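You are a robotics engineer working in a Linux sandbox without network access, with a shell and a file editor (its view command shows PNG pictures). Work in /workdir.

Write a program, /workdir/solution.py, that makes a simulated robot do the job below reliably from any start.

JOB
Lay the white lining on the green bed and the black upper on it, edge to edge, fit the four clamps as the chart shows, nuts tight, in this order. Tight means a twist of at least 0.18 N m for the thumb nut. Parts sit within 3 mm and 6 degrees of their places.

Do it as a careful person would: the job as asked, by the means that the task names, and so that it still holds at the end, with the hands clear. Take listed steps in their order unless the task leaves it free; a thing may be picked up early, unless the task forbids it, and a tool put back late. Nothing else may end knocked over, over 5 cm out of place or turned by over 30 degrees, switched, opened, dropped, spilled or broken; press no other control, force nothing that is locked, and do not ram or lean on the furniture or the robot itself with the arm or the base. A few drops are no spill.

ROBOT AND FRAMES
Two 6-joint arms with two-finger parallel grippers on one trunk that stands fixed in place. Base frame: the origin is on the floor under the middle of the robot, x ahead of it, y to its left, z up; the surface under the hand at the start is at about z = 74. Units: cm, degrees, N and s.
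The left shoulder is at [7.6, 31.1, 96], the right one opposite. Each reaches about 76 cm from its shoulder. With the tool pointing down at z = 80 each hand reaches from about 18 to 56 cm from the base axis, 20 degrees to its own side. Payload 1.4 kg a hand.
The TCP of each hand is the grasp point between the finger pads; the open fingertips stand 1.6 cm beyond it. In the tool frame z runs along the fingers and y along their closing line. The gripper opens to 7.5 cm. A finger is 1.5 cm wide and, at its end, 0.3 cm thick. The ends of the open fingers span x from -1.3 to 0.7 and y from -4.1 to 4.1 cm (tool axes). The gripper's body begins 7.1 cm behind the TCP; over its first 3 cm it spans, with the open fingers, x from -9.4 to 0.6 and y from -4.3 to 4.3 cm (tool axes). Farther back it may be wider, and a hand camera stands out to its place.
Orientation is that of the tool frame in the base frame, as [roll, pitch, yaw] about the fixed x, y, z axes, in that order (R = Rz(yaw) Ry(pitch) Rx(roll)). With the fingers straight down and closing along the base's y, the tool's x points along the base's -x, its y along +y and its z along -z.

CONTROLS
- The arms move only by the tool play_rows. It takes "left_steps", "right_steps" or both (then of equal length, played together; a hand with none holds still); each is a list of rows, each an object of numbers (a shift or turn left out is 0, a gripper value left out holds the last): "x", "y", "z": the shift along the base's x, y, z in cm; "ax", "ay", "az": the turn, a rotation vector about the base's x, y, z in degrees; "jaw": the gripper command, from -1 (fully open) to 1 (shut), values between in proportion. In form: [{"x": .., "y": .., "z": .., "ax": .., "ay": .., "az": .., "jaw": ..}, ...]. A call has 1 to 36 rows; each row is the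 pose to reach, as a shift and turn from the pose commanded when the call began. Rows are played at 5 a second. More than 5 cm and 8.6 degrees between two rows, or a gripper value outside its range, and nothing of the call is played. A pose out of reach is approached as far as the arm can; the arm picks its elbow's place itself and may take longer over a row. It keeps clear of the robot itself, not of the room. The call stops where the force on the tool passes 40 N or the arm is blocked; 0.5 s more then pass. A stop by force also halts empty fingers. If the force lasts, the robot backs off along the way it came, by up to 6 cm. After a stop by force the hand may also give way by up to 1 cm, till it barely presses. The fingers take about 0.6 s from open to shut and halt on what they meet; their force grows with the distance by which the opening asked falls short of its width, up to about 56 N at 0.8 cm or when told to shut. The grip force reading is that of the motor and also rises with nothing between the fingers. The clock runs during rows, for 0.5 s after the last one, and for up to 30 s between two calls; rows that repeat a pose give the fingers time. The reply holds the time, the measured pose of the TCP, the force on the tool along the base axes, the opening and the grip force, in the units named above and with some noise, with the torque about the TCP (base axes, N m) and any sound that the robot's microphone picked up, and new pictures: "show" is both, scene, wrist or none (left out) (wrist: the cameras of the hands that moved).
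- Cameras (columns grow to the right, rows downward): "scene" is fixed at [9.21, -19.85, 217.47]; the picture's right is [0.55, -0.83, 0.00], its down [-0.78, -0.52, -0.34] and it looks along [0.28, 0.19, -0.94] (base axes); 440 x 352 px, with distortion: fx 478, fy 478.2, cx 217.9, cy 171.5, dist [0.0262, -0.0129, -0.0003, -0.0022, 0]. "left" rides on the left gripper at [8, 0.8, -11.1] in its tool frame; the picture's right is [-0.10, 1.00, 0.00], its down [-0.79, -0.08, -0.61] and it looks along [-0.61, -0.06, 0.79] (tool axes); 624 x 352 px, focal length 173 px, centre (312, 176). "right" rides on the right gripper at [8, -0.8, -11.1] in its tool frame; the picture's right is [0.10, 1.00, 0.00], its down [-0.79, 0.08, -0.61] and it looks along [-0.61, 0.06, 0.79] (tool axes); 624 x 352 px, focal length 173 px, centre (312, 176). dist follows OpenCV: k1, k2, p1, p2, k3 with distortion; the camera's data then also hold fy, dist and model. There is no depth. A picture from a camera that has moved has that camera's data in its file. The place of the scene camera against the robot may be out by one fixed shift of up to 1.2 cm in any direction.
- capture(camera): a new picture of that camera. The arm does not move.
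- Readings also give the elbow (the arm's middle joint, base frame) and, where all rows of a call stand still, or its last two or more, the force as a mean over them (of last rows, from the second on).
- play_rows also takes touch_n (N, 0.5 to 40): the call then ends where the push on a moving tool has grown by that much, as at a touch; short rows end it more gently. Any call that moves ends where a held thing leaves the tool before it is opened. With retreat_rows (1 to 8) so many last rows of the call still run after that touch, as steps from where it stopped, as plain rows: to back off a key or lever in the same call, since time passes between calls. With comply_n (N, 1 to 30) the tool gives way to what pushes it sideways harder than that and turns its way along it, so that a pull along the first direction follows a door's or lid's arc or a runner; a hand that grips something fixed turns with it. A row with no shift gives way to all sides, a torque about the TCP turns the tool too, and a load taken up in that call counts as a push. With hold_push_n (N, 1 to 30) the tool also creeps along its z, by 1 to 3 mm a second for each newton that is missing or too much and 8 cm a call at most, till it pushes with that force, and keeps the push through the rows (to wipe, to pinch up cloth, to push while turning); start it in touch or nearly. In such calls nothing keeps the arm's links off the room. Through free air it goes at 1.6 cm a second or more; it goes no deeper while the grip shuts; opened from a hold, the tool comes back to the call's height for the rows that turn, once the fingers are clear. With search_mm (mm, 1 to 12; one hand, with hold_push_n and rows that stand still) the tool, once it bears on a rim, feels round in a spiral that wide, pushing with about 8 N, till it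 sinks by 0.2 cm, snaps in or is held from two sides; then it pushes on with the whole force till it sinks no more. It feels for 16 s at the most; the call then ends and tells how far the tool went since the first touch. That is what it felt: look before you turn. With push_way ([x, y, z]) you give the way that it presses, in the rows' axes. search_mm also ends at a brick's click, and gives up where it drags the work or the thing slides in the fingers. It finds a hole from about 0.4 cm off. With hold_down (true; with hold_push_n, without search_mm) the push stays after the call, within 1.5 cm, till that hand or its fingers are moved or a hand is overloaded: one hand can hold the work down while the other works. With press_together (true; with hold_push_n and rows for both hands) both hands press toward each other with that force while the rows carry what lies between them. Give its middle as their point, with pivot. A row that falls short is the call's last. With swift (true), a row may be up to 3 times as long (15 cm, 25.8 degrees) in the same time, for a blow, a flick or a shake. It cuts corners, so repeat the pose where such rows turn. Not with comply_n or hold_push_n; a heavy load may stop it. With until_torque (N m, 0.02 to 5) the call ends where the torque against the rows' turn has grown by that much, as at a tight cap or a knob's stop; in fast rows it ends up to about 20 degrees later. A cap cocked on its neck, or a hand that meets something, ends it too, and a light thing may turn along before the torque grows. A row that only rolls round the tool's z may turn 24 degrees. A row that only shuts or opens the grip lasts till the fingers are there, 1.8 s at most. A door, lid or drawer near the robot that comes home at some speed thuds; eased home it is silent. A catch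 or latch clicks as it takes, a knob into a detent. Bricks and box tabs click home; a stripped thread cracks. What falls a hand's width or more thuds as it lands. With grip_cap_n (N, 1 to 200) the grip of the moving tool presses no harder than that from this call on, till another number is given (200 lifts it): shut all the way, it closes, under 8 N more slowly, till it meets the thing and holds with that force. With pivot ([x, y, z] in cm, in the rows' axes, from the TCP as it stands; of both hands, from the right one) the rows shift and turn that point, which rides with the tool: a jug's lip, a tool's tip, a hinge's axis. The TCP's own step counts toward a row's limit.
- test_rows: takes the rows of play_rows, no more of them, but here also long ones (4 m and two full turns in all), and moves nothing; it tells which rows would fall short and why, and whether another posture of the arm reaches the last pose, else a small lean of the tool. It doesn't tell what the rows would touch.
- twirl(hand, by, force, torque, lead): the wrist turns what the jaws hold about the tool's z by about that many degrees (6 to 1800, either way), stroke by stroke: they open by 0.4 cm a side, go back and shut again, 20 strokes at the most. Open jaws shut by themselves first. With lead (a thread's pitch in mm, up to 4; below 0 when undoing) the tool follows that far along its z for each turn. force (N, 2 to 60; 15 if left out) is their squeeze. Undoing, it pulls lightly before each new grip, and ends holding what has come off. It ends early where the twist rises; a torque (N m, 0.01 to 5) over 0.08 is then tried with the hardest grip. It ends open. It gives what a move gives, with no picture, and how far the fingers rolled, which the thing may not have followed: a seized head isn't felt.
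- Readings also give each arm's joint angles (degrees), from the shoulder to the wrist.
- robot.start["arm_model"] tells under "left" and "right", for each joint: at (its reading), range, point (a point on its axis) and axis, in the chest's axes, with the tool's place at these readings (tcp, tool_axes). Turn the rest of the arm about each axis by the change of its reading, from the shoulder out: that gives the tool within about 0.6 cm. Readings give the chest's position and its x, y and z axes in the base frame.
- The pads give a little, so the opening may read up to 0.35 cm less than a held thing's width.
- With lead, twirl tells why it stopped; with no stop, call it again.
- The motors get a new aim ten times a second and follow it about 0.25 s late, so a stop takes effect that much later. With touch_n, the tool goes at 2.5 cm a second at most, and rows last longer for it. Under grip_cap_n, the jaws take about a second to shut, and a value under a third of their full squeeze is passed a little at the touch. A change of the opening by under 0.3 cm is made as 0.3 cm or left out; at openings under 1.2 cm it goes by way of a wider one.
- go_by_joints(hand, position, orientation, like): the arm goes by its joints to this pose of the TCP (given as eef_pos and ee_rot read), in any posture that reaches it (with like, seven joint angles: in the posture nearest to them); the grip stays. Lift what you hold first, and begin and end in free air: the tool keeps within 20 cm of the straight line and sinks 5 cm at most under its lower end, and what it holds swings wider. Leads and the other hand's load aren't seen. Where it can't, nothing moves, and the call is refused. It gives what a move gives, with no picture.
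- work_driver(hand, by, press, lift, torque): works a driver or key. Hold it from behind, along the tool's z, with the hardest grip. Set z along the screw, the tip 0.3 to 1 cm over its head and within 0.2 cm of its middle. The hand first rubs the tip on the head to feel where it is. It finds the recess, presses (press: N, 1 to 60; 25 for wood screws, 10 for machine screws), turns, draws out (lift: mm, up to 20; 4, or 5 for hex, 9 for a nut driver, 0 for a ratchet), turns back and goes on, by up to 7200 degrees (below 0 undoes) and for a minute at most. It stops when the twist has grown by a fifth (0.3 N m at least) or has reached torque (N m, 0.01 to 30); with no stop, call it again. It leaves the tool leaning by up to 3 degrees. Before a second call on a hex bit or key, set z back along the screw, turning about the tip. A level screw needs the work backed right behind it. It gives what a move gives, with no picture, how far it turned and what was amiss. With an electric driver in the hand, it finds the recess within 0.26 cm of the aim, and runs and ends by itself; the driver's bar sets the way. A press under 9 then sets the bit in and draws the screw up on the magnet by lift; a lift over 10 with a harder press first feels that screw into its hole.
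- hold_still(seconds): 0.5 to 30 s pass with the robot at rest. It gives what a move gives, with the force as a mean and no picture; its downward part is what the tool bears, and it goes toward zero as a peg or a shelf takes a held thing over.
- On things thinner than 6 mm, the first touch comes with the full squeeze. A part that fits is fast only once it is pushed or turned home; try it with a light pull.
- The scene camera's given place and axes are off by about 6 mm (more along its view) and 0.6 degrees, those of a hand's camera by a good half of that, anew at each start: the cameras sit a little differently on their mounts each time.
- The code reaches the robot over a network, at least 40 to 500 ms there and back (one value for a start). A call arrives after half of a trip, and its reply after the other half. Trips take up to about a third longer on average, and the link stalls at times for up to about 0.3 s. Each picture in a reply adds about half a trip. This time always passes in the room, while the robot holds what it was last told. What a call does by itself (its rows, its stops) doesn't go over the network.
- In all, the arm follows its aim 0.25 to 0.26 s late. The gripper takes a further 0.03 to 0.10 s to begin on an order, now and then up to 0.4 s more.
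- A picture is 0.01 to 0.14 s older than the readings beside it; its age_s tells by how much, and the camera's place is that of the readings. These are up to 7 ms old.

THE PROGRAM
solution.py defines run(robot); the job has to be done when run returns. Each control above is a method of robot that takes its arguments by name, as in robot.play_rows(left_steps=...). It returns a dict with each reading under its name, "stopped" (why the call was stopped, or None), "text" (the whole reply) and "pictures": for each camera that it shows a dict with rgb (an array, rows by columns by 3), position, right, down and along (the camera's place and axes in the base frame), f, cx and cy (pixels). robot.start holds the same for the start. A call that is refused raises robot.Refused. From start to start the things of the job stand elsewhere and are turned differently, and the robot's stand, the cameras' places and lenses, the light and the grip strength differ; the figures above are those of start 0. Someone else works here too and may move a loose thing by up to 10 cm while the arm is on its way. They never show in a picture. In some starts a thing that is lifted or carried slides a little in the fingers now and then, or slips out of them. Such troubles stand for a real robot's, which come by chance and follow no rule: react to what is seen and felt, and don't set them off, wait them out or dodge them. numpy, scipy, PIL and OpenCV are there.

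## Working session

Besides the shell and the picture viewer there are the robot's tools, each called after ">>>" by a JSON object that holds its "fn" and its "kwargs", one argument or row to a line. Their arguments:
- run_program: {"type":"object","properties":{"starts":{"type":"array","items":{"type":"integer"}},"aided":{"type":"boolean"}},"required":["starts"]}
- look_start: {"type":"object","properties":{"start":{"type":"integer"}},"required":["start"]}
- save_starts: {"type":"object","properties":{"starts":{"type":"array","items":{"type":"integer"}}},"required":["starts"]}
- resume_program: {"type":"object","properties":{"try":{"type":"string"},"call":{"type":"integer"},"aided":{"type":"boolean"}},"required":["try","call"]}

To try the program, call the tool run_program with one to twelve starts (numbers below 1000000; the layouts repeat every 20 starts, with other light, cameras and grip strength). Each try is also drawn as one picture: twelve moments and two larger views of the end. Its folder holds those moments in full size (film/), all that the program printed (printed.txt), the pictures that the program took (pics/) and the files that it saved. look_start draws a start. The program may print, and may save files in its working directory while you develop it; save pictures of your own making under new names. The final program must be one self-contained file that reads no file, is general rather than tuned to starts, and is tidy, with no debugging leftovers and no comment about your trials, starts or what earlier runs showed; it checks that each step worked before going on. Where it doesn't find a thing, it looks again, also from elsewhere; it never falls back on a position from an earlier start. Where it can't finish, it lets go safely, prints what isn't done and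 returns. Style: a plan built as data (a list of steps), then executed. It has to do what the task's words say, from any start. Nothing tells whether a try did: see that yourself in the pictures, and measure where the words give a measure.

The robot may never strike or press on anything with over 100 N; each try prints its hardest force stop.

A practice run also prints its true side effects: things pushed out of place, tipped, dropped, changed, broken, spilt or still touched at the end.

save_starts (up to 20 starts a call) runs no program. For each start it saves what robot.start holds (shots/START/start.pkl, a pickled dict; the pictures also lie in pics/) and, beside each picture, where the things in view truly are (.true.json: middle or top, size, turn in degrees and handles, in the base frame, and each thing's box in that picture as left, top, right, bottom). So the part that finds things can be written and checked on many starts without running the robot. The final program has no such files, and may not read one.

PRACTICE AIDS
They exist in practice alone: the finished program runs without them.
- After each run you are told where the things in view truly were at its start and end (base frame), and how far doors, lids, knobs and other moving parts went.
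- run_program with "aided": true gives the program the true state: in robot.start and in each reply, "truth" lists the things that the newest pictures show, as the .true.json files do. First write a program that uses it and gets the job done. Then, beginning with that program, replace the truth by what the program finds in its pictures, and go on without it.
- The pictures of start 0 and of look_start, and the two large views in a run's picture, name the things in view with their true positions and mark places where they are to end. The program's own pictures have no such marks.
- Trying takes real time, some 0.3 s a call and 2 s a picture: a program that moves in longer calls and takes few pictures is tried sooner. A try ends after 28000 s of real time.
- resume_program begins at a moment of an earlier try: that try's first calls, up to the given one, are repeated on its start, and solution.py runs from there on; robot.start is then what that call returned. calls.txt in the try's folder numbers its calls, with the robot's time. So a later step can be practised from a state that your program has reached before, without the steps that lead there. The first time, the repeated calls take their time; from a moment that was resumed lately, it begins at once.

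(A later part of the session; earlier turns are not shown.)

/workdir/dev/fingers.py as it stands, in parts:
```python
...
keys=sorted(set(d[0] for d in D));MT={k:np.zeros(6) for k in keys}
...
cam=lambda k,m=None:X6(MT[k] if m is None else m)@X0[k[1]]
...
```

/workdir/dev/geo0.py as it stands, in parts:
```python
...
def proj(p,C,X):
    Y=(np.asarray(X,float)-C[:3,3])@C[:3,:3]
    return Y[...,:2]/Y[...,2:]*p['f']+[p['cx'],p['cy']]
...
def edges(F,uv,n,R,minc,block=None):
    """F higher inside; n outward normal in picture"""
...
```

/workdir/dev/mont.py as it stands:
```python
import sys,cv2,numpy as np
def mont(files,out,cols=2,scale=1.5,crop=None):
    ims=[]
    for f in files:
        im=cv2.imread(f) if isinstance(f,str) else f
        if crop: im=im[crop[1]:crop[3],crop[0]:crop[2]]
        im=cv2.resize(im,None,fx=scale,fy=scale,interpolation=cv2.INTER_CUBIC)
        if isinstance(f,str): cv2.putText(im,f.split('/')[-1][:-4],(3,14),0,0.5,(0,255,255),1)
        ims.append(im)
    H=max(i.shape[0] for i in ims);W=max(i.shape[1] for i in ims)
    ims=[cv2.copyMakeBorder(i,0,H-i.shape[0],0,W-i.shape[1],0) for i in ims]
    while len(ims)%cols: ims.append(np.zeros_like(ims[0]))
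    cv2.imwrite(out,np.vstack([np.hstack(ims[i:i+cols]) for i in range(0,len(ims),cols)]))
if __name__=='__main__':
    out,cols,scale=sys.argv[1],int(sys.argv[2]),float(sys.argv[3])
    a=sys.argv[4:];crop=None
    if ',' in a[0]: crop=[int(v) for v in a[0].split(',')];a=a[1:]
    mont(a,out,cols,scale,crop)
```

View /workdir/v/a.png

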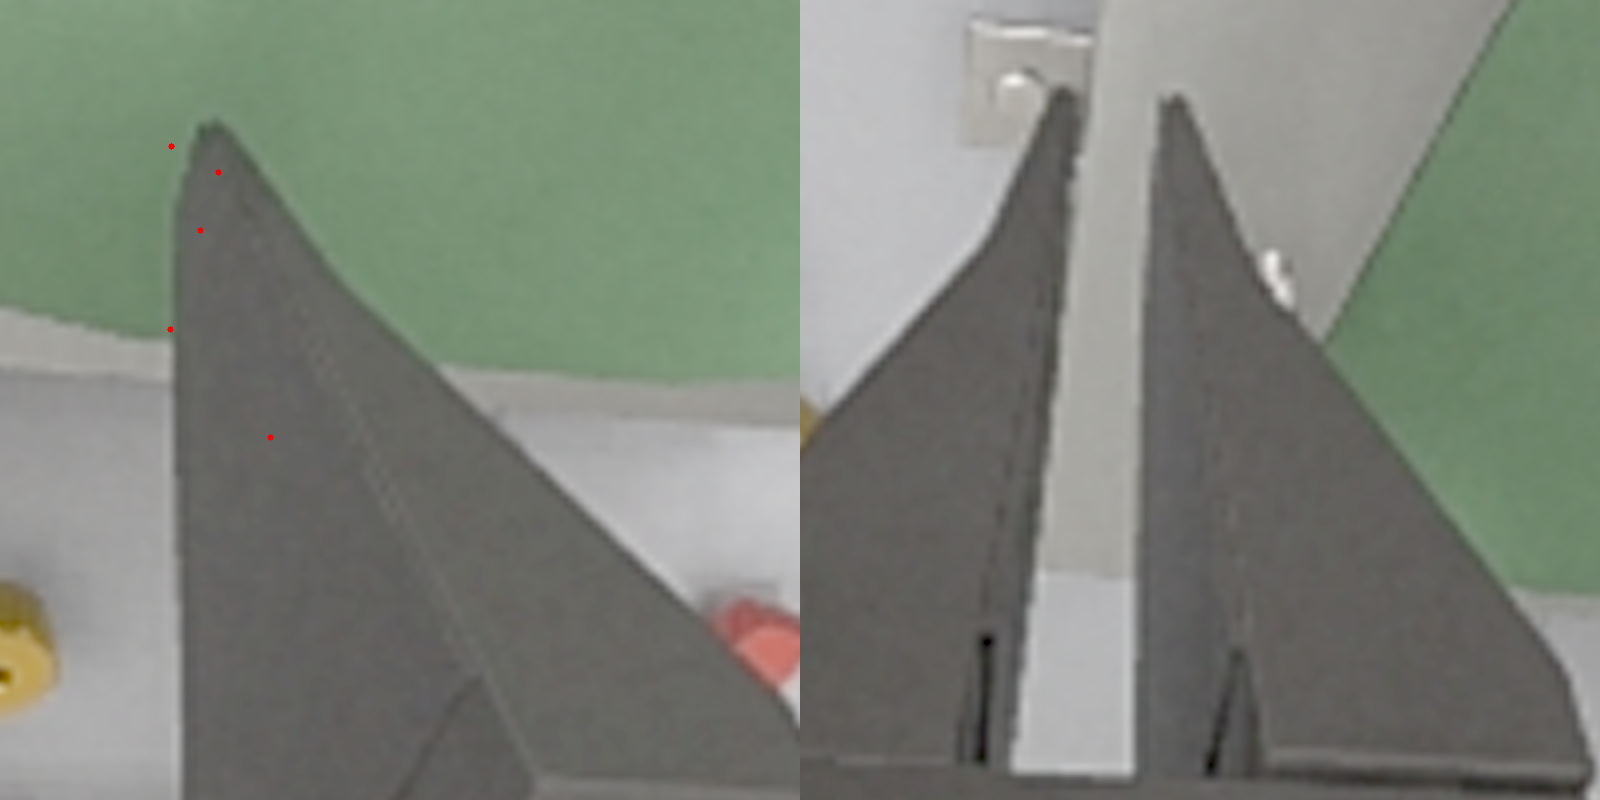

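```bash
cd /workdir; cat > dev/fingers2.py <<'E'
from fingers import *
def bp(u,v,axis,val):
    uv=np.array([330+u/8,140+v/8]);d=C[:3,:3]@np.r_[(uv-[312,176])/p['f'],1];return C[:3,3]+d*(val-C[axis,3])/d[axis]
V=np.array([bp(185,790,1,3.75),bp(175,215,1,3.75),bp(198,128,0,0.4),bp(218,120,0,0.4),bp(340,285,0,0.6),bp(700,615,0,0.7)])-[0,3.75,0]
print(V)
SEG=[(0,1,np.linspace(.12,.95,16)),(1,2,np.linspace(.2,.8,4)),(3,4,np.linspace(.15,.85,8)),(4,5,np.linspace(.1,.9,12)),(2,3,np.array([.5]))]
def pts(V,gap):
    X=np.vstack([V[a]+(V[b]-V[a])*t[:,None] for a,b,t in SEG])+[0,gap/2,0];T=np.vstack([np.tile(V[b]-V[a],(len(t),1)) for a,b,t in SEG])
    return np.vstack([X,X*[1,-1,1]]),np.vstack([T,-T*[1,-1,1]])
def meas(d,R):
    k,p,gap,_=d;X,T=pts(V,gap);C=cam(k);uv=proj(p,C,X);t=proj(p,C,X+.01*T)-uv;t/=np.linalg.norm(t,axis=1)[:,None];n=np.stack([t[:,1],-t[:,0]],1)
    e,ok,b=edges(-p['rgb'].astype(np.float32).mean(2),uv,n,R,6);return e[ok],n[ok],ok
def res(d,o,V,m):
    return ((proj(d[1],cam(d[0],m),pts(V,d[2])[0][o[2]])-o[0])*o[1]).sum(1)
PR=np.r_[[0.3/0.3]*3,[0.3/np.radians(.35)]*3]
for R in(12,8,4,3):
    for k in keys:
        ds=[d for d in D if d[0]==k];os=[meas(d,R) for d in ds]
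        MT[k]=least_squares(lambda m:np.r_[np.concatenate([res(d,o,V,m) for d,o in zip(ds,os)]),m*PR],MT[k],loss='cauchy',f_scale=max(R/6,.5)).x
for it in range(8):
    O=[meas(d,2.5) for d in D];A=[];r=[];nk=len(keys)
    for d,o in zip(D,O):
        a=keys.index(d[0]);m=MT[d[0]];r0=res(d,o,V,m);Jv=np.zeros((len(r0),18+6*nk))
        for j in range(18):W=V.copy();W.flat[j]+=1e-4;Jv[:,j]=(res(d,o,W,m)-r0)/1e-4
        for j in range(6):m2=m.copy();m2[j]+=1e-5;Jv[:,18+6*a+j]=(res(d,o,V,m2)-r0)/1e-5
        w=1/np.sqrt(1+(r0/.3)**2);A.append(Jv*w[:,None]);r.append(r0*w)
    A=np.vstack(A);r=np.concatenate(r);pr=np.r_[np.zeros(18),np.tile(PR,nk)]**2;x0=np.r_[np.zeros(18),np.concatenate([MT[k] for k in keys])]
    x=-np.linalg.solve(A.T@A+np.diag(pr)+np.diag(np.r_[np.full(18,8.),np.zeros(6*nk)]),A.T@r+pr*x0)
    V=V+x[:18].reshape(6,3)
    for a,k in enumerate(keys):MT[k]=MT[k]+x[18+6*a:24+6*a]
    print(it,np.median(abs(r)))
print(V.round(3).tolist())
M=np.array([MT[k] for k in keys]);M[:,3:]=np.degrees(M[:,3:]);print(M[:8]);print('mean L',M[0::2].mean(0),'R',M[1::2].mean(0),'std',M.std(0), np.corrcoef(M[0::2,0],M[1::2,0])[0,1],abs(M).max(0))
E
cd dev; (cd ..; PYTHONPATH=dev python3 dev/fingers2.py)
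```

```text
Traceback (most recent call last):
  File "/workdir/dev/fingers2.py", line 1, in <module>
    from fingers import *
  File "/workdir/dev/fingers.py", line 2, in <module>
    from geo0 import *
  File "/workdir/dev/geo0.py", line 1, in <module>
    import numpy as np,cv2,pickle
ModuleNotFoundError: No module named 'cv2'
```

```bash
cd /workdir; echo $PYTHONPATH; python3 dev/fingers2.py
```

```text
left [  8.05   0.79 -11.13] [-37.74   0.01  95.59]
right [  8.05  -0.79 -11.04] [-37.73   0.01  84.4 ]
[[-3.71  0.   -3.95]
 [-0.42  0.    0.87]
 [ 0.4   0.14  1.35]
 [ 0.4   0.4   1.56]
 [ 0.6   0.81 -1.58]
 [ 0.7   2.28 -5.25]]
0 0.15015155578798142
1 0.09159395979247806
2 0.07811653957540896
3 0.07568638322581397
4 0.07414333969524166
5 0.07399654356986682
6 0.07425512081687785
7 0.074418324550192
[[-4.656, 0.202, -3.255], [-0.58, -0.02, 1.37], [0.565, 0.056, 1.689], [0.703, 0.265, 1.543], [0.717, 0.736, -1.177], [0.735, 2.396, -5.205]]
[[-0.13  0.11 -0.12 -0.22  0.02 -0.15]
 [ 0.17  0.08 -0.1   0.14 -0.07 -0.41]
 [-0.27  0.27  0.2  -0.3  -0.14 -0.14]
 [-0.26  0.24  0.05 -0.26 -0.08  0.22]
 [ 0.03 -0.13 -0.27 -0.08  0.15  0.04]
 [ 0.4   0.19 -0.51 -0.34 -0.45  0.  ]
 [-0.02 -0.32 -0.09 -0.24 -0.11  0.18]
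 [ 0.07  0.15 -0.22 -0.41 -0.2  -0.03]]
mean L [-0.07  0.07  0.1  -0.12  0.02 -0.01] R [ 0.08  0.01 -0.1  -0.14 -0.02 -0.1 ] std [0.23 0.21 0.31 0.18 0.17 0.16] 0.39478373067810807 [0.69 0.64 0.87 0.41 0.45 0.41]
```

```bash
cd /workdir; mkdir -p src; python3 - <<'E'
import sys;sys.path.insert(0,'/workdir/dev')
from geo0 import *
G,pieces,CS,blk=pickle.load(open('dev/ba.pkl','rb'))
f=lambda P:', '.join('(%.2f, %.2f)'%(a,abs(b)) for a,b in P)
c1=pieces['cl1'];c2=pieces['cl2']
print('cl1',f(c1[[0,2,4,6,7,8,9,10,12,14,16,18,21,24,28,33,39]]+[0.8,0]))
print('cl2',f(c2[[4,9,12,14,16,18,20,22,24,26,28,30,33,36,39,41,42,43,44,45,46,47]]+[0.8,0]))
b1=pieces['bd1'];b2=pieces['bd2']
print('bd1',f(b1[[0,2,4,6,7,8,9,10,12,14,16,18,21,24,28,33,39]]))
print('bd2',f(b2[[4,8,10,12,17]]))
E
```

```text
cl1 (-9.87, 0.00), (-9.84, 1.25), (-9.72, 2.49), (-9.45, 3.71), (-9.19, 4.29), (-8.85, 4.82), (-8.44, 5.31), (-7.98, 5.74), (-6.95, 6.48), (-5.84, 7.08), (-4.66, 7.54), (-3.46, 7.91), (-1.66, 8.45), (0.17, 8.86), (2.61, 9.38), (5.65, 10.06), (9.31, 10.91)
cl2 (9.65, 8.94), (10.05, 6.75), (10.36, 5.45), (10.50, 4.55), (10.45, 3.66), (10.22, 2.83), (9.86, 2.08), (9.37, 1.41), (8.70, 0.94), (7.95, 0.58), (7.12, 0.38), (6.24, 0.36), (4.93, 0.56), (3.65, 0.93), (2.37, 1.36), (1.48, 1.59), (1.00, 1.61), (0.53, 1.52), (0.11, 1.26), (-0.18, 0.88), (-0.36, 0.45), (-0.41, 0.00)
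bd1 (-10.10, 0.00), (-10.06, 1.28), (-9.93, 2.54), (-9.62, 3.77), (-9.33, 4.33), (-9.02, 4.89), (-8.60, 5.37), (-8.16, 5.83), (-7.14, 6.59), (-6.02, 7.21), (-4.83, 7.69), (-3.60, 8.08), (-1.75, 8.64), (0.13, 9.06), (2.64, 9.63), (5.78, 10.35), (9.54, 11.22)
bd2 (10.02, 8.55), (10.48, 5.93), (10.71, 4.64), (10.74, 3.32), (10.74, 0.00)
```

```bash
cd /workdir; cat > src/10_geometry.py <<'E'
"""Loads a stitching pallet: lining, upper, four finger clamps, four thumb nuts.

The arms read their own pose wrongly by degrees, so each arm is calibrated as it works, from
what its hand camera sees of the pallet and of its own fingers. Lengths are in cm and angles in
radians, except where a name says otherwise. A pose is a 4 x 4 matrix; a place is (x, y, yaw).
"""
import cv2
import numpy as np
from scipy import ndimage

DEG = np.pi / 180
UP = np.array([0.0, 0.0, 1.0])
SIDES = ("left", "right")


# ---------------------------------------------------------------- geometry

def turn(vector):
    return cv2.Rodrigues(np.asarray(vector, float))[0]


def turn_vector(rotation):
    return cv2.Rodrigues(np.ascontiguousarray(rotation))[0].ravel()


def pose(position, rotation=np.eye(3)):
    result = np.eye(4)
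    result[:3, :3] = rotation
    result[:3, 3] = position
    return result


def inverse(frame):
    return pose(-frame[:3, :3].T @ frame[:3, 3], frame[:3, :3].T)


def apply(frame, points):
    return np.asarray(points, float) @ frame[:3, :3].T + frame[:3, 3]


def nudged(frame, step):
    """The frame shifted by step[:3] and turned about its own origin by step[3:], in world axes."""
    return pose(frame[:3, 3] + step[:3], turn(step[3:]) @ frame[:3, :3])


def shifted(frame, shift):
    return pose(frame[:3, 3] + shift, frame[:3, :3])


def difference(goal, frame):
    """The step for which nudged(frame, step) is the goal."""
    return np.r_[goal[:3, 3] - frame[:3, 3], turn_vector(goal[:3, :3] @ frame[:3, :3].T)]


def flat_pose(place, z):
    return pose([place[0], place[1], z], turn([0, 0, place[2]]))


def place_of(frame):
    return np.array([frame[0, 3], frame[1, 3], np.arctan2(frame[1, 0], frame[0, 0])])


def tool_pose(position, yaw, pitch=0.0, roll=0.0):
    """Fingers down, the hand camera looking toward yaw; pitch swings the tips that way too."""
    rotation = turn([0, 0, yaw]) @ turn([0, -pitch, 0]) @ turn([roll, 0, 0])
    return pose(position, rotation @ np.diag([-1.0, 1.0, -1.0]))


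def yaw_of(tool):
    return np.arctan2(-tool[0, 1], tool[1, 1])


def wrapped(angle):
    return (angle + np.pi) % (2 * np.pi) - np.pi


def unit(vectors):
    return vectors / np.maximum(np.linalg.norm(vectors, axis=-1, keepdims=True), 1e-9)


def cross(a, b):
    return np.stack([a[..., 1] * b[..., 2] - a[..., 2] * b[..., 1],
                     a[..., 2] * b[..., 0] - a[..., 0] * b[..., 2],
                     a[..., 0] * b[..., 1] - a[..., 1] * b[..., 0]], -1)


def at_height(points, z):
    return np.column_stack([points, np.full(len(points), z)])


def mirrored(half):
    """A closed polygon, counterclockwise, from its half on the +y side given from -x on."""
    half = np.array(half, float)
    other = half * [1, -1]
    return np.vstack([other, half[::-1][half[::-1, 1] > 0]])


def along_edges(polygon, spacing, corner_gap=0.0):
    """Evenly spaced points on a closed polygon with their tangents, but none at sharp corners."""
    polygon = np.asarray(polygon, float)
    sides = np.roll(polygon, -1, 0) - polygon
    ends = np.r_[0, np.cumsum(np.linalg.norm(sides, axis=1))]
    count = max(int(ends[-1] / spacing), 4)
    runs = (np.arange(count) + 0.5) * ends[-1] / count
    index = np.searchsorted(ends, runs) - 1
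    tangents = unit(sides)
    points = polygon[index] + tangents[index] * (runs - ends[index])[:, None]
    keep = np.ones(count, bool)
    for corner in polygon[(tangents * np.roll(tangents, 1, 0)).sum(1) < 0.7]:
        keep &= np.linalg.norm(points - corner, axis=1) >= corner_gap
    return points[keep], tangents[index][keep]


def depth_inside(polygon, points):
    """Signed distance of each point from the polygon's outline, positive inside."""
    contour = np.asarray(polygon, np.float32)
    return np.array([cv2.pointPolygonTest(contour, (float(p[0]), float(p[1])), True)
                     for p in points])


# ---------------------------------------------------------------- shapes of the things

TABLE_Z = 74.0
PLATE_Z = TABLE_Z + 0.77
BED_Z = TABLE_Z + 1.1
STUD_TOP_Z = PLATE_Z + 2.3

# In the pallet's frame, x from the toe to the heel. A cloth in its place has the same frame.
PLATE = mirrored([(-12.12, 15.13), (11.77, 15.13)])
BED = mirrored([
    (-10.10, 0.00), (-10.06, 1.28), (-9.93, 2.54), (-9.62, 3.77), (-9.33, 4.33), (-9.02, 4.89),
    (-8.60, 5.37), (-8.16, 5.83), (-7.14, 6.59), (-6.02, 7.21), (-4.83, 7.69), (-3.60, 8.08),
    (-1.75, 8.64), (0.13, 9.06), (2.64, 9.63), (5.78, 10.35), (9.54, 11.22), (10.02, 8.55),
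    (10.48, 5.93), (10.71, 4.64), (10.74, 3.32)])
CLOTH = mirrored([
    (-9.87, 0.00), (-9.84, 1.25), (-9.72, 2.49), (-9.45, 3.71), (-9.19, 4.29), (-8.85, 4.82),
    (-8.44, 5.31), (-7.98, 5.74), (-6.95, 6.48), (-5.84, 7.08), (-4.66, 7.54), (-3.46, 7.91),
    (-1.66, 8.45), (0.17, 8.86), (2.61, 9.38), (5.65, 10.06), (9.31, 10.91), (9.65, 8.94),
    (10.05, 6.75), (10.36, 5.45), (10.50, 4.55), (10.45, 3.66), (10.22, 2.83), (9.86, 2.08),
    (9.37, 1.41), (8.70, 0.94), (7.95, 0.58), (7.12, 0.38), (6.24, 0.36), (4.93, 0.56),
    (3.65, 0.93), (2.37, 1.36), (1.48, 1.59), (1.00, 1.61), (0.53, 1.52), (0.11, 1.26),
    (-0.18, 0.88), (-0.36, 0.45), (-0.41, 0.00)])
# Each seat is the place of a clamp: its stud, and the way that its nose points.
SEATS = [(x, side * y, -side * yaw * DEG)
         for x, y, yaw in ((-8.75, 8.0, 52.2), (3.1, 11.3, 79.0)) for side in (1, -1)]
PIN_BEHIND_STUD = 2.2

# One finger's silhouette as its camera sees it: x and z in the tool frame, y from the pad.
FINGER = np.array([(-4.656, 0.202, -3.255), (-0.580, -0.020, 1.370), (0.565, 0.056, 1.689),
                   (0.703, 0.265, 1.543), (0.717, 0.736, -1.177), (0.735, 2.396, -5.205)])
TIP = 1.6
FULL_GAP = 7.5
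E
cat > src/20_arm.py <<'E'


# ---------------------------------------------------------------- arms

JOINTS = [0, 1, 3, 4, 5, 6]
FRICTION_LAG = np.array([0.28, 0.62, 0.38, 0.50, 0.40, 0.42]) * DEG
# Errors of an arm: joint zeros, place and turn of its base and of its camera, play, sag.
ZERO, BASE, MOUNT, PLAY, SAG = (slice(0, 6), slice(6, 12), slice(12, 18), slice(18, 24),
                                slice(24, 27))
ERROR_SPREAD = np.r_[np.array([2.0, 0.8, 0.8, 3.0, 3.0, 3.0]) * DEG,
                     [2.0, 2.0, 1.2], np.array([0.7, 0.7, 2.0]) * DEG,
                     [0.3] * 3, [0.35 * DEG] * 3, [0.08 * DEG] * 6, [0.3 * DEG] * 3]
USUAL_ERRORS = np.r_[np.zeros(18), np.array([-0.12, -0.04, 0, -0.03, -0.08, -0.03]) * DEG,
                     np.zeros(3)]


def read_tool(reply, side):
    roll, pitch, yaw = np.array(reply[side + "_ee_rot"]) * DEG
    rotation = turn([0, 0, yaw]) @ turn([0, pitch, 0]) @ turn([roll, 0, 0])
    return pose(reply[side + "_eef_pos"], rotation)


def nearest_rotation(columns):
    left, _, right = np.linalg.svd(np.column_stack(columns))
    return left @ right


def read_camera(picture):
    axes = nearest_rotation([picture["right"], picture["down"], picture["along"]])
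    return pose(picture["position"], axes)


class Arm:
    """One arm's kinematics, both as its motors read them and as the pictures show them to be."""

    def __init__(self, start, side):
        model = start["arm_model"][side]
        chest = pose(start["chest position"], nearest_rotation(start["chest axes"]))
        self.side = side
        self.sign = 1 if side == "left" else -1
        self.reference = np.array(model["at"])[JOINTS] * DEG
        self.limits = np.array(model["range"])[JOINTS] * DEG
        self.points = apply(chest, np.array(model["point"])[JOINTS])
        self.axes = unit(np.array(model["axis"])[JOINTS] @ chest[:3, :3].T)
        self.reference_tool = chest @ pose(model["tcp"], nearest_rotation(model["tool_axes"]))
        self.mount = inverse(read_tool(start, side)) @ read_camera(start["pictures"][side])
        self.errors = USUAL_ERRORS.copy()
        self.covariance = np.diag(ERROR_SPREAD ** 2)
        self.sightings = []
        self.finger_sightings = []
        self.aim = read_tool(start, side)
        self.read(start)

    def read(self, reply):
        self.read_pose = read_tool(reply, self.side)
        joints = np.array(reply[self.side + "_joint angles"])[JOINTS] * DEG
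        self.joints = self.solve(self.read_pose, joints, self.chain)[0]
        self.lag = self.solve(self.aim, self.joints, self.chain)[0] - self.joints
        self.play = np.clip(self.lag / (0.6 * FRICTION_LAG), -1, 1)
        self.gap = reply[self.side + "_finger_gap"]
        self.grip = reply[self.side + "_grip_force"]
        self.force = np.array(reply.get(self.side + "_mean force")
                              or reply[self.side + "_contact_force"])
        self.moment = np.array(reply[self.side + "_moment"])

    def chain(self, joints):
        """The tool's pose as the motors would read it, with each joint's point and axis."""
        rotation, shift = np.eye(3), np.zeros(3)
        points, axes = np.empty((6, 3)), np.empty((6, 3))
        for k, (point, axis) in enumerate(zip(self.points, self.axes)):
            points[k], axes[k] = rotation @ point + shift, rotation @ axis
            rotation = rotation @ turn(axis * (joints[k] - self.reference[k]))
            shift = points[k] - rotation @ point
        return pose(shift, rotation) @ self.reference_tool, points, axes

    def sag_loads(self, joints):
        """About how far out the weights lie from the three pitch joints, less the usual."""
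        upper = np.sin(joints[1])
        fore = np.sin(joints[1] + joints[2])
        hand = np.sin(joints[1] + joints[2] + joints[3])
        return np.array([upper + 0.7 * fore + 0.3 * hand - 1.1, fore + 0.4 * hand - 0.8, hand])

    def true_chain(self, joints, play=np.zeros(6)):
        true_joints = joints + self.errors[ZERO] + self.errors[PLAY] * play
        true_joints[1:4] += self.errors[SAG] * self.sag_loads(joints)
        tool, points, axes = self.chain(true_joints)
        foot = pose(self.points[0])
        base = nudged(foot, self.errors[BASE]) @ inverse(foot)
        return base @ tool, apply(base, points), axes @ base[:3, :3].T

    @property
    def tool(self):
        return self.true_chain(self.joints, self.play)[0]

    @property
    def true_mount(self):
        return nudged(self.mount, self.errors[MOUNT])

    def solve(self, goal, joints, chain=None):
        """The joint readings for a pose of the tool, and whether they reach it."""
        chain = chain or self.true_chain
        joints = joints.copy()
        scale = np.array([1, 1, 1, 20, 20, 20.0])
        for _ in range(30):
            tool, points, axes = chain(joints)
            miss = difference(goal, tool) * scale
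            if np.abs(miss).max() < 2e-3:
                return joints, True
            slopes = np.hstack([cross(axes, tool[:3, 3] - points), axes]) * scale
            step = np.linalg.solve(slopes @ slopes.T + 0.05 * np.eye(6), slopes @ miss)
            joints += step * min(1.0, 0.4 / np.abs(step).max())
        return joints, False

    def camera_model(self, joints, play):
        """The camera's pose, its slopes by the errors, and the scatter that they don't explain."""
        tool, points, axes = self.true_chain(joints, play)
        camera = tool @ self.true_mount
        by_joint = np.hstack([cross(axes, camera[:3, 3] - points), axes]).T
        slopes = np.zeros((6, len(self.errors)))
        slopes[:, ZERO] = by_joint
        slopes[:, BASE] = np.eye(6)
        slopes[:3, 9:12] = cross(np.eye(3), camera[:3, 3] - points[0]).T
        slopes[:, MOUNT] = np.kron(np.eye(2), tool[:3, :3])
        slopes[:, PLAY] = by_joint * play
        slopes[:, SAG] = by_joint[:, 1:4] * self.sag_loads(joints)
        scatter = (by_joint @ by_joint.T * (0.08 * DEG) ** 2
                   + np.diag([0.02 ** 2] * 3 + [(0.04 * DEG) ** 2] * 3))
        return camera, slopes, scatter

    def expected_camera(self):
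        camera, slopes, scatter = self.camera_model(self.joints, self.play)
        return camera, slopes @ self.covariance @ slopes.T + scatter

    def calibrate(self):
        """Finds the errors that best explain all sightings of the pallet and of the fingers."""
        for _ in range(4):
            normal = np.diag(ERROR_SPREAD ** -2.0)
            pull = normal @ (USUAL_ERRORS - self.errors)
            for mount, weight in self.finger_sightings:
                normal[MOUNT, MOUNT] += weight
                pull[MOUNT] += weight @ difference(mount, self.true_mount)
            for joints, play, seen, information in self.sightings:
                camera, slopes, scatter = self.camera_model(joints, play)
                weight = information @ np.linalg.inv(np.eye(6) + scatter @ information)
                miss = difference(seen, camera)
                if len(self.sightings) > 4:
                    weight = weight / (1 + miss @ weight @ miss / 30)
                normal += slopes.T @ weight @ slopes
                pull += slopes.T @ weight @ miss
            self.covariance = np.linalg.inv(normal)
            self.errors = self.errors + self.covariance @ pull
E
cat > src/30_vision.py <<'E'


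# ---------------------------------------------------------------- pictures

def hand_solids(gap):
    """Convex point sets in the tool frame that make up the hand as its camera sees it."""
    finger = np.vstack([FINGER, [(-5.5, 0, -5.3), (0.7, 0, -5.3), (0.7, 2.6, -6.6)]])
    finger = finger + [0, gap / 2, 0]
    body = [(x, y, z) for x in (-9, 0.9) for y in (-5.0, 5.0) for z in (-5.9, -12)]
    return [finger, finger * [1, -1, 1], np.array(body)]


class View:
    """A hand camera's picture, with the camera's pose as far as it is known."""

    def __init__(self, picture, camera, covariance, mount, gap):
        self.rgb = picture["rgb"].astype(np.float32)
        self.focal = picture["f"]
        self.centre = np.array([picture["cx"], picture["cy"]], float)
        self.camera, self.covariance, self.mount, self.gap = camera, covariance, mount, gap
        red, green, blue = cv2.split(self.rgb)
        warm = (red + green) / 2 - blue
        self.channels = {
            "green": green - (red + blue) / 2,
            "dark": -(red + green + blue) / 3,
            "warm": warm,
            "steel": cv2.GaussianBlur(warm, (0, 0), 0.7),
            "red": red - (green + blue) / 2,
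            "pale": red,
        }
        self.hidden = np.zeros(red.shape, np.uint8)
        for solid in hand_solids(gap):
            self.hide(solid, mount)

    @property
    def tool(self):
        return self.camera @ inverse(self.mount)

    def hide(self, solid, camera=None, border=3):
        """Leaves the part of the picture that a convex solid covers out of all searches."""
        pixels, depth = self.project(solid, camera)
        if depth.min() > 0.3:
            hull = cv2.convexHull(np.round(np.clip(pixels, -4000, 4000)).astype(np.int32))
            cv2.fillConvexPoly(self.hidden, hull, 1)
            cv2.polylines(self.hidden, [hull], True, 1, 2 * border)

    def project(self, points, camera=None):
        local = apply(inverse(self.camera if camera is None else camera), points)
        depth = local[..., 2:]
        return local[..., :2] / np.maximum(depth, 0.05) * self.focal + self.centre, depth[..., 0]

    def on_plane(self, pixels, z):
        """Where the rays through these pixels meet a level plane; nan where they don't."""
        flat = (np.asarray(pixels, float) - self.centre) / self.focal
        rays = np.concatenate([flat, np.ones(flat.shape[:-1] + (1,))], -1) @ self.camera[:3, :3].T
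        reach = (z - self.camera[2, 3]) / np.where(rays[..., 2:] < -0.05, rays[..., 2:], np.nan)
        return self.camera[:3, 3] + rays * reach

    def shows(self, pixels, masked=True):
        height, width = self.hidden.shape
        inside = ((pixels > 3) & (pixels < [width - 4, height - 4])).all(-1)
        if not masked:
            return inside
        index = np.clip(np.round(pixels), 0, [width - 1, height - 1]).astype(int)
        return inside & (self.hidden[index[..., 1], index[..., 0]] == 0)

    @staticmethod
    def sample(image, pixels):
        grid = np.ascontiguousarray(pixels, np.float32).reshape(len(pixels), -1, 2)
        values = cv2.remap(image, grid, None, cv2.INTER_LINEAR, borderMode=cv2.BORDER_REPLICATE)
        return values.reshape(pixels.shape[:-1] + image.shape[2:])

    def edges(self, channel, pixels, normals, reach):
        """Along each outward normal, where the channel falls most steeply, and how steeply."""
        runs = np.arange(-reach - 2, reach + 2.01, 0.5)
        across = np.column_stack([-normals[:, 1], normals[:, 0]])
        profile = sum(self.sample(self.channels[channel], (pixels + k * across)[:, None]
                                  + runs[None, :, None] * normals[:, None]) for k in (-1, 0, 1))
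        fall = ndimage.gaussian_filter1d(profile / 3, 1.6, axis=1, order=1) * -2
        best = fall[:, 4:-4].argmax(1) + 4
        before, peak, after = (fall[np.arange(len(best)), best + k] for k in (-1, 0, 1))
        fine = 0.5 * (before - after) / np.minimum(before - 2 * peak + after, -1e-6)
        offsets = runs[best] + 0.5 * np.clip(fine, -1, 1)
        return offsets, np.where((peak >= before) & (peak >= after), peak, 0)

    def blobs(self, mask, least):
        """The outlines of the mask's larger patches, largest first."""
        mask = (mask & (self.hidden == 0)).astype(np.uint8)
        contours = cv2.findContours(mask, cv2.RETR_EXTERNAL, cv2.CHAIN_APPROX_NONE)[0]
        contours = [c for c in contours if cv2.contourArea(c) >= least]
        return [c[:, 0].astype(float) for c in sorted(contours, key=cv2.contourArea)[::-1]]


LEAST_FALL = {"green": 3.0, "dark": 7.0, "warm": 2.5, "steel": 1.2, "red": 6.0, "pale": 7.0}
EDGE_NOISE = 0.6


class Body:
    """A rigid thing whose outline is sought in a picture.

    Its outline is a function of the eye's position in the body's frame that gives points and
    tangents, running counterclockwise round the thing as the eye sees it. The spread says how
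    far its pose may be off, by a step in world axes; without one it is fixed.
    """

    def __init__(self, frame, outline, channel, spread=None, masked=True, check=None):
        self.frame = self.expected = frame
        self.outline, self.channel, self.masked, self.check = outline, channel, masked, check
        self.spread = None if spread is None else np.maximum(spread, 1e-5)
        self.in_view = self.matched = 0

    def measure(self, view, reach):
        """Finds the outline's edges near where they are expected."""
        self.points, tangents = self.outline(apply(inverse(self.frame), view.camera[:3, 3]))
        world = apply(self.frame, self.points)
        pixels, depth = view.project(world)
        ahead = view.project(apply(self.frame, self.points + 0.02 * tangents))[0] - pixels
        self.normals = unit(np.column_stack([-ahead[:, 1], ahead[:, 0]]))
        self.visible = (depth > 3) & view.shows(pixels, self.masked)
        pixels = np.where(self.visible[:, None], pixels, 0)
        offsets, fall = view.edges(self.channel, pixels, self.normals, reach)
        self.found = pixels + offsets[:, None] * self.normals
        self.good = (self.visible & (fall > LEAST_FALL[self.channel])
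                     & view.shows(self.found, self.masked))
        if self.check:
            self.good &= self.check(view, self.found, self.normals)

    def linearise(self, view):
        """Each edge's miss in pixels, with its slopes by the camera's step and by the body's."""
        world = apply(self.frame, self.points[self.good])
        pixels, depth = view.project(world)
        normals = self.normals[self.good]
        misses = ((self.found[self.good] - pixels) * normals).sum(1)
        inward = -((pixels - view.centre) * normals).sum(1)
        slopes = np.column_stack([normals * view.focal, inward]) / depth[:, None]
        slopes = slopes @ view.camera[:3, :3].T
        by_camera = -np.hstack([slopes, cross(world - view.camera[:3, 3], slopes)])
        by_body = np.hstack([slopes, cross(world - self.frame[:3, 3], slopes)])
        self.in_view, self.matched = self.visible.sum(), (np.abs(misses) < 1.0).sum()
        return misses, by_camera, by_body

    @property
    def match(self):
        return self.matched / max(self.in_view, 1)


def fit(view, bodies, reaches, move_camera=True):
    """Moves the camera and the loose bodies till their outlines lie on the picture's edges.

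    Returns what the picture alone says of the camera: a pose and its information matrix.
    """
    loose = [body for body in bodies if body.spread is not None]
    size = 6 + 6 * len(loose)
    expected = view.camera
    prior = np.linalg.inv(view.covariance) if move_camera else 1e10 * np.eye(6)
    for reach in reaches:
        for body in bodies:
            body.measure(view, reach)
        for _ in range(3):
            normal, pull = np.zeros((size, size)), np.zeros(size)
            for body in bodies:
                misses, by_camera, by_body = body.linearise(view)
                slopes = np.zeros((len(misses), size))
                slopes[:, :6] = by_camera
                if body in loose:
                    own = slice(6 + 6 * loose.index(body), 12 + 6 * loose.index(body))
                    slopes[:, own] = by_body
                    normal[own, own] += np.diag(body.spread ** -2.0)
                    pull[own] += difference(body.expected, body.frame) / body.spread ** 2
                scale = max(0.5, reach / 4)
                weights = 1 / (1 + (misses / scale) ** 2) / max(EDGE_NOISE, scale) ** 2
                normal += slopes.T @ (slopes * weights[:, None])
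                pull += slopes.T @ (misses * weights)
            seen = (normal.copy(), pull.copy(), view.camera)
            normal[:6, :6] += prior
            pull[:6] += prior @ difference(expected, view.camera)
            step = np.linalg.solve(normal, pull)
            view.camera = nudged(view.camera, step[:6])
            for k, body in enumerate(loose):
                body.frame = nudged(body.frame, step[6 + 6 * k:12 + 6 * k])
    if move_camera:
        view.covariance = np.linalg.inv(normal)[:6, :6]
    normal, pull, camera = seen
    share = normal[:6, 6:] @ np.linalg.inv(normal[6:, 6:])
    information = normal[:6, :6] - share @ normal[6:, :6]
    damping = np.diag([1.0] * 3 + [400.0] * 3)
    step = np.linalg.solve(information + damping, pull[:6] - share @ pull[6:])
    return nudged(camera, step), information


def flat_outline(polygon, spacing, far_only=False):
    """A polygon lying flat. On its near side a thick thing shows its wall, so that may be left."""
    points, tangents = (at_height(part, 0) for part in along_edges(polygon, spacing, 0.6))

    def outline(eye):
        if not far_only:
            return points, tangents
        far = cross(points - eye, tangents)[:, 2] > 0
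        return points[far], tangents[far]
    return outline


def finger_outline(gap):
    points, tangents = [], []
    for first, count in ((0, 16), (1, 4), (3, 8), (4, 12)):
        side = FINGER[first + 1] - FINGER[first]
        points += [FINGER[first] + side * k for k in np.linspace(0.15, 0.88, count)]
        tangents += [-unit(side)] * count
    points = np.array(points) + [0, gap / 2, 0]
    mirror = np.array([1, -1, 1])
    both = np.vstack([points, points * mirror]), np.vstack([tangents, tangents * -mirror])
    return lambda eye: both


BED_OUTLINE = flat_outline(BED, 0.6)
PLATE_OUTLINE = flat_outline(PLATE, 1.2, far_only=True)
CLOTH_OUTLINE = flat_outline(CLOTH, 0.6)


def flat_spread(shift, yaw):
    return np.array([shift, shift, 0.01, 0, 0, yaw])


def match_outline(polygon, points, guesses):
    """The place at which the polygon best fits points of its outline, and the share that fit."""
    model = along_edges(polygon, 0.2)[0]
    best = (None, 0.0)
    for place in guesses:
        place = np.array(place, float)
        for limit in np.geomspace(6, 0.6, 14):
            local = apply(inverse(flat_pose(place, 0)), at_height(points, 0))[:, :2]
            gaps = np.linalg.norm(local[:, None] - model, axis=2)
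            near, gaps = model[gaps.argmin(1)], gaps.min(1)
            weights = 1 / (1 + (gaps / limit) ** 2) ** 2
            middles = [np.average(p, 0, weights) for p in (near, points)]
            spin = ((near - middles[0]).T * weights) @ (points - middles[1])
            yaw = np.arctan2(spin[0, 1] - spin[1, 0], spin[0, 0] + spin[1, 1])
            place = np.r_[middles[1] - turn([0, 0, yaw])[:2, :2] @ middles[0], yaw]
        share = np.mean(1 / (1 + (gaps / 0.6) ** 2))
        if share > best[1]:
            best = (place, share)
    return best


def find_flat(view, mask, polygon, z):
    """The place of a flat thing of this outline among the mask's patches, or None."""
    area = cv2.contourArea(polygon.astype(np.float32))
    middle = along_edges(polygon, 0.2)[0].mean(0)
    best = (None, 0.55)
    for contour in view.blobs(mask, 400)[:6]:
        points = view.on_plane(contour, z)[:, :2]
        if np.isnan(points).any():
            continue
        if not 0.45 * area < cv2.contourArea(points.astype(np.float32)) < 1.5 * area:
            continue
        free = ~view.sample(cv2.dilate(view.hidden, np.ones((5, 5))), contour).astype(bool)
        free &= view.shows(contour)
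        if free.sum() < 60:
            continue
        centre = along_edges(points, 0.3)[0].mean(0)
        guesses = [np.r_[centre - turn([0, 0, yaw])[:2, :2] @ middle, yaw]
                   for yaw in np.arange(8) * np.pi / 4]
        points = points[free]
        found = match_outline(polygon, points[::1 + len(points) // 90], guesses)
        if found[1] > best[1]:
            best = found
    return best[0]


def green_mask(view):
    red, green, blue = cv2.split(cv2.GaussianBlur(view.rgb, (0, 0), 1.0))
    return (green > 1.18 * red + 2) & (green > 1.18 * blue + 2)
E
cat > /tmp/t.py <<'E'
import pickle,time
src=''.join(open('/workdir/src/'+f).read() for f in('10_geometry.py','20_arm.py','30_vision.py'));exec(src)
np.set_printoptions(precision=2,suppress=True,linewidth=200)
print(len(BED),len(CLOTH),cv2.contourArea(BED.astype(np.float32),True),PLATE)
for s in range(20):
    st=pickle.load(open(f'shots/{s}/start.pkl','rb'))
    for h in SIDES:
        t=time.time();a=Arm(st,h);C,cov=a.expected_camera();v=View(st['pictures'][h],C,cov,a.true_mount,a.gap)
        fv=View(st['pictures'][h],a.mount,np.diag(ERROR_SPREAD[MOUNT]**2),a.mount,a.gap);fb=Body(np.eye(4),finger_outline(a.gap),'dark',masked=False)
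        m,inf=fit(fv,[fb],(12,8,4,2.5))
        pl=find_flat(v,green_mask(v),BED,BED_Z)
        out=''
        if pl is not None:
            b=[Body(flat_pose(pl,BED_Z),BED_OUTLINE,'green'),Body(flat_pose(pl,PLATE_Z),PLATE_OUTLINE,'steel')]
            fit(v,b[:1],(10,6,4));fit(v,b,(3,2.5));out=(pl[:2],round(pl[2]/DEG,1),[(x.matched,x.in_view) for x in b])
        if s<8:print(s,h,difference(fv.camera,a.mount)[:3],fb.matched,fb.in_view,out,round(time.time()-t,2))
E
python3 /tmp/t.py | sed 's/np.int64//g;s/np.float64//g;s/array//g'
```

```text
41 76 355.98140817627905 [[-12.12 -15.13]
 [ 11.77 -15.13]
 [ 11.77  15.13]
 [-12.12  15.13]]
0 left [-0.15  0.03 -0.1 ] 65 80 (([41.41, -3.52]), (-1.1), [((114), (117)), ((30), (43))]) 0.14
0 right [ 0.11  0.04 -0.12] 68 80 (([43.65, -0.14]), (0.3), [((96), (96)), ((41), (50))]) 0.1
1 left [-0.18  0.26  0.22] 78 80 (([33.28, -4.41]), (3.9), [((111), (111)), ((40), (84))]) 0.11
1 right [-0.17  0.26  0.04] 78 80  0.1
2 left [-0.06 -0.11 -0.26] 55 80 (([ 43.68, -13.84]), (4.0), [((114), (117)), ((27), (39))]) 0.11
2 right [ 0.37  0.16 -0.49] 78 80 (([ 42.25, -12.12]), (-1.1), [((103), (103)), ((40), (53))]) 0.11
3 left [ 0.02 -0.21 -0.06] 66 80 (([45.75, -1.66]), (0.6), [((115), (117)), ((33), (40))]) 0.11
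3 right [ 0.11  0.18 -0.2 ] 67 80 (([41.94, -0.56]), (0.3), [((87), (88)), ((27), (34))]) 0.09
4 left [ 0.2   0.2  -0.33] 58 80 (([ 35.82, -12.96]), (1.5), [((99), (101)), ((41), (44))]) 0.1
4 right [ 0.21  0.05 -0.14] 80 80 (([ 32.18, -10.46]), (0.2), [((112), (112)), ((55), (85))]) 0.12
5 left [-0.22  0.15  0.21] 58 80 (([29.35,  1.47]), (-0.9), [((116), (117)), ((32), (42))]) 0.1
5 right [-0.16 -0.61  0.27] 73 80 (([31.9 ,  0.06]), (-1.8), [((112), (112)), ((56), (82))]) 0.12
6 left [ 0.05 -0.13  0.37] 77 80 (([38.26, -2.03]), (-1.1), [((100), (100)), ((34), (52))]) 0.1
6 right [-0.36  0.06  0.42] 66 80 (([36.72,  3.16]), (-1.0), [((116), (117)), ((26), (39))]) 0.1
7 left [-0.27 -0.13  0.28] 61 80 (([36.03, -5.76]), (-1.2), [((115), (117)), ((21), (37))]) 0.11
7 right [-0.09  0.03 -0.04] 62 80  0.09
```

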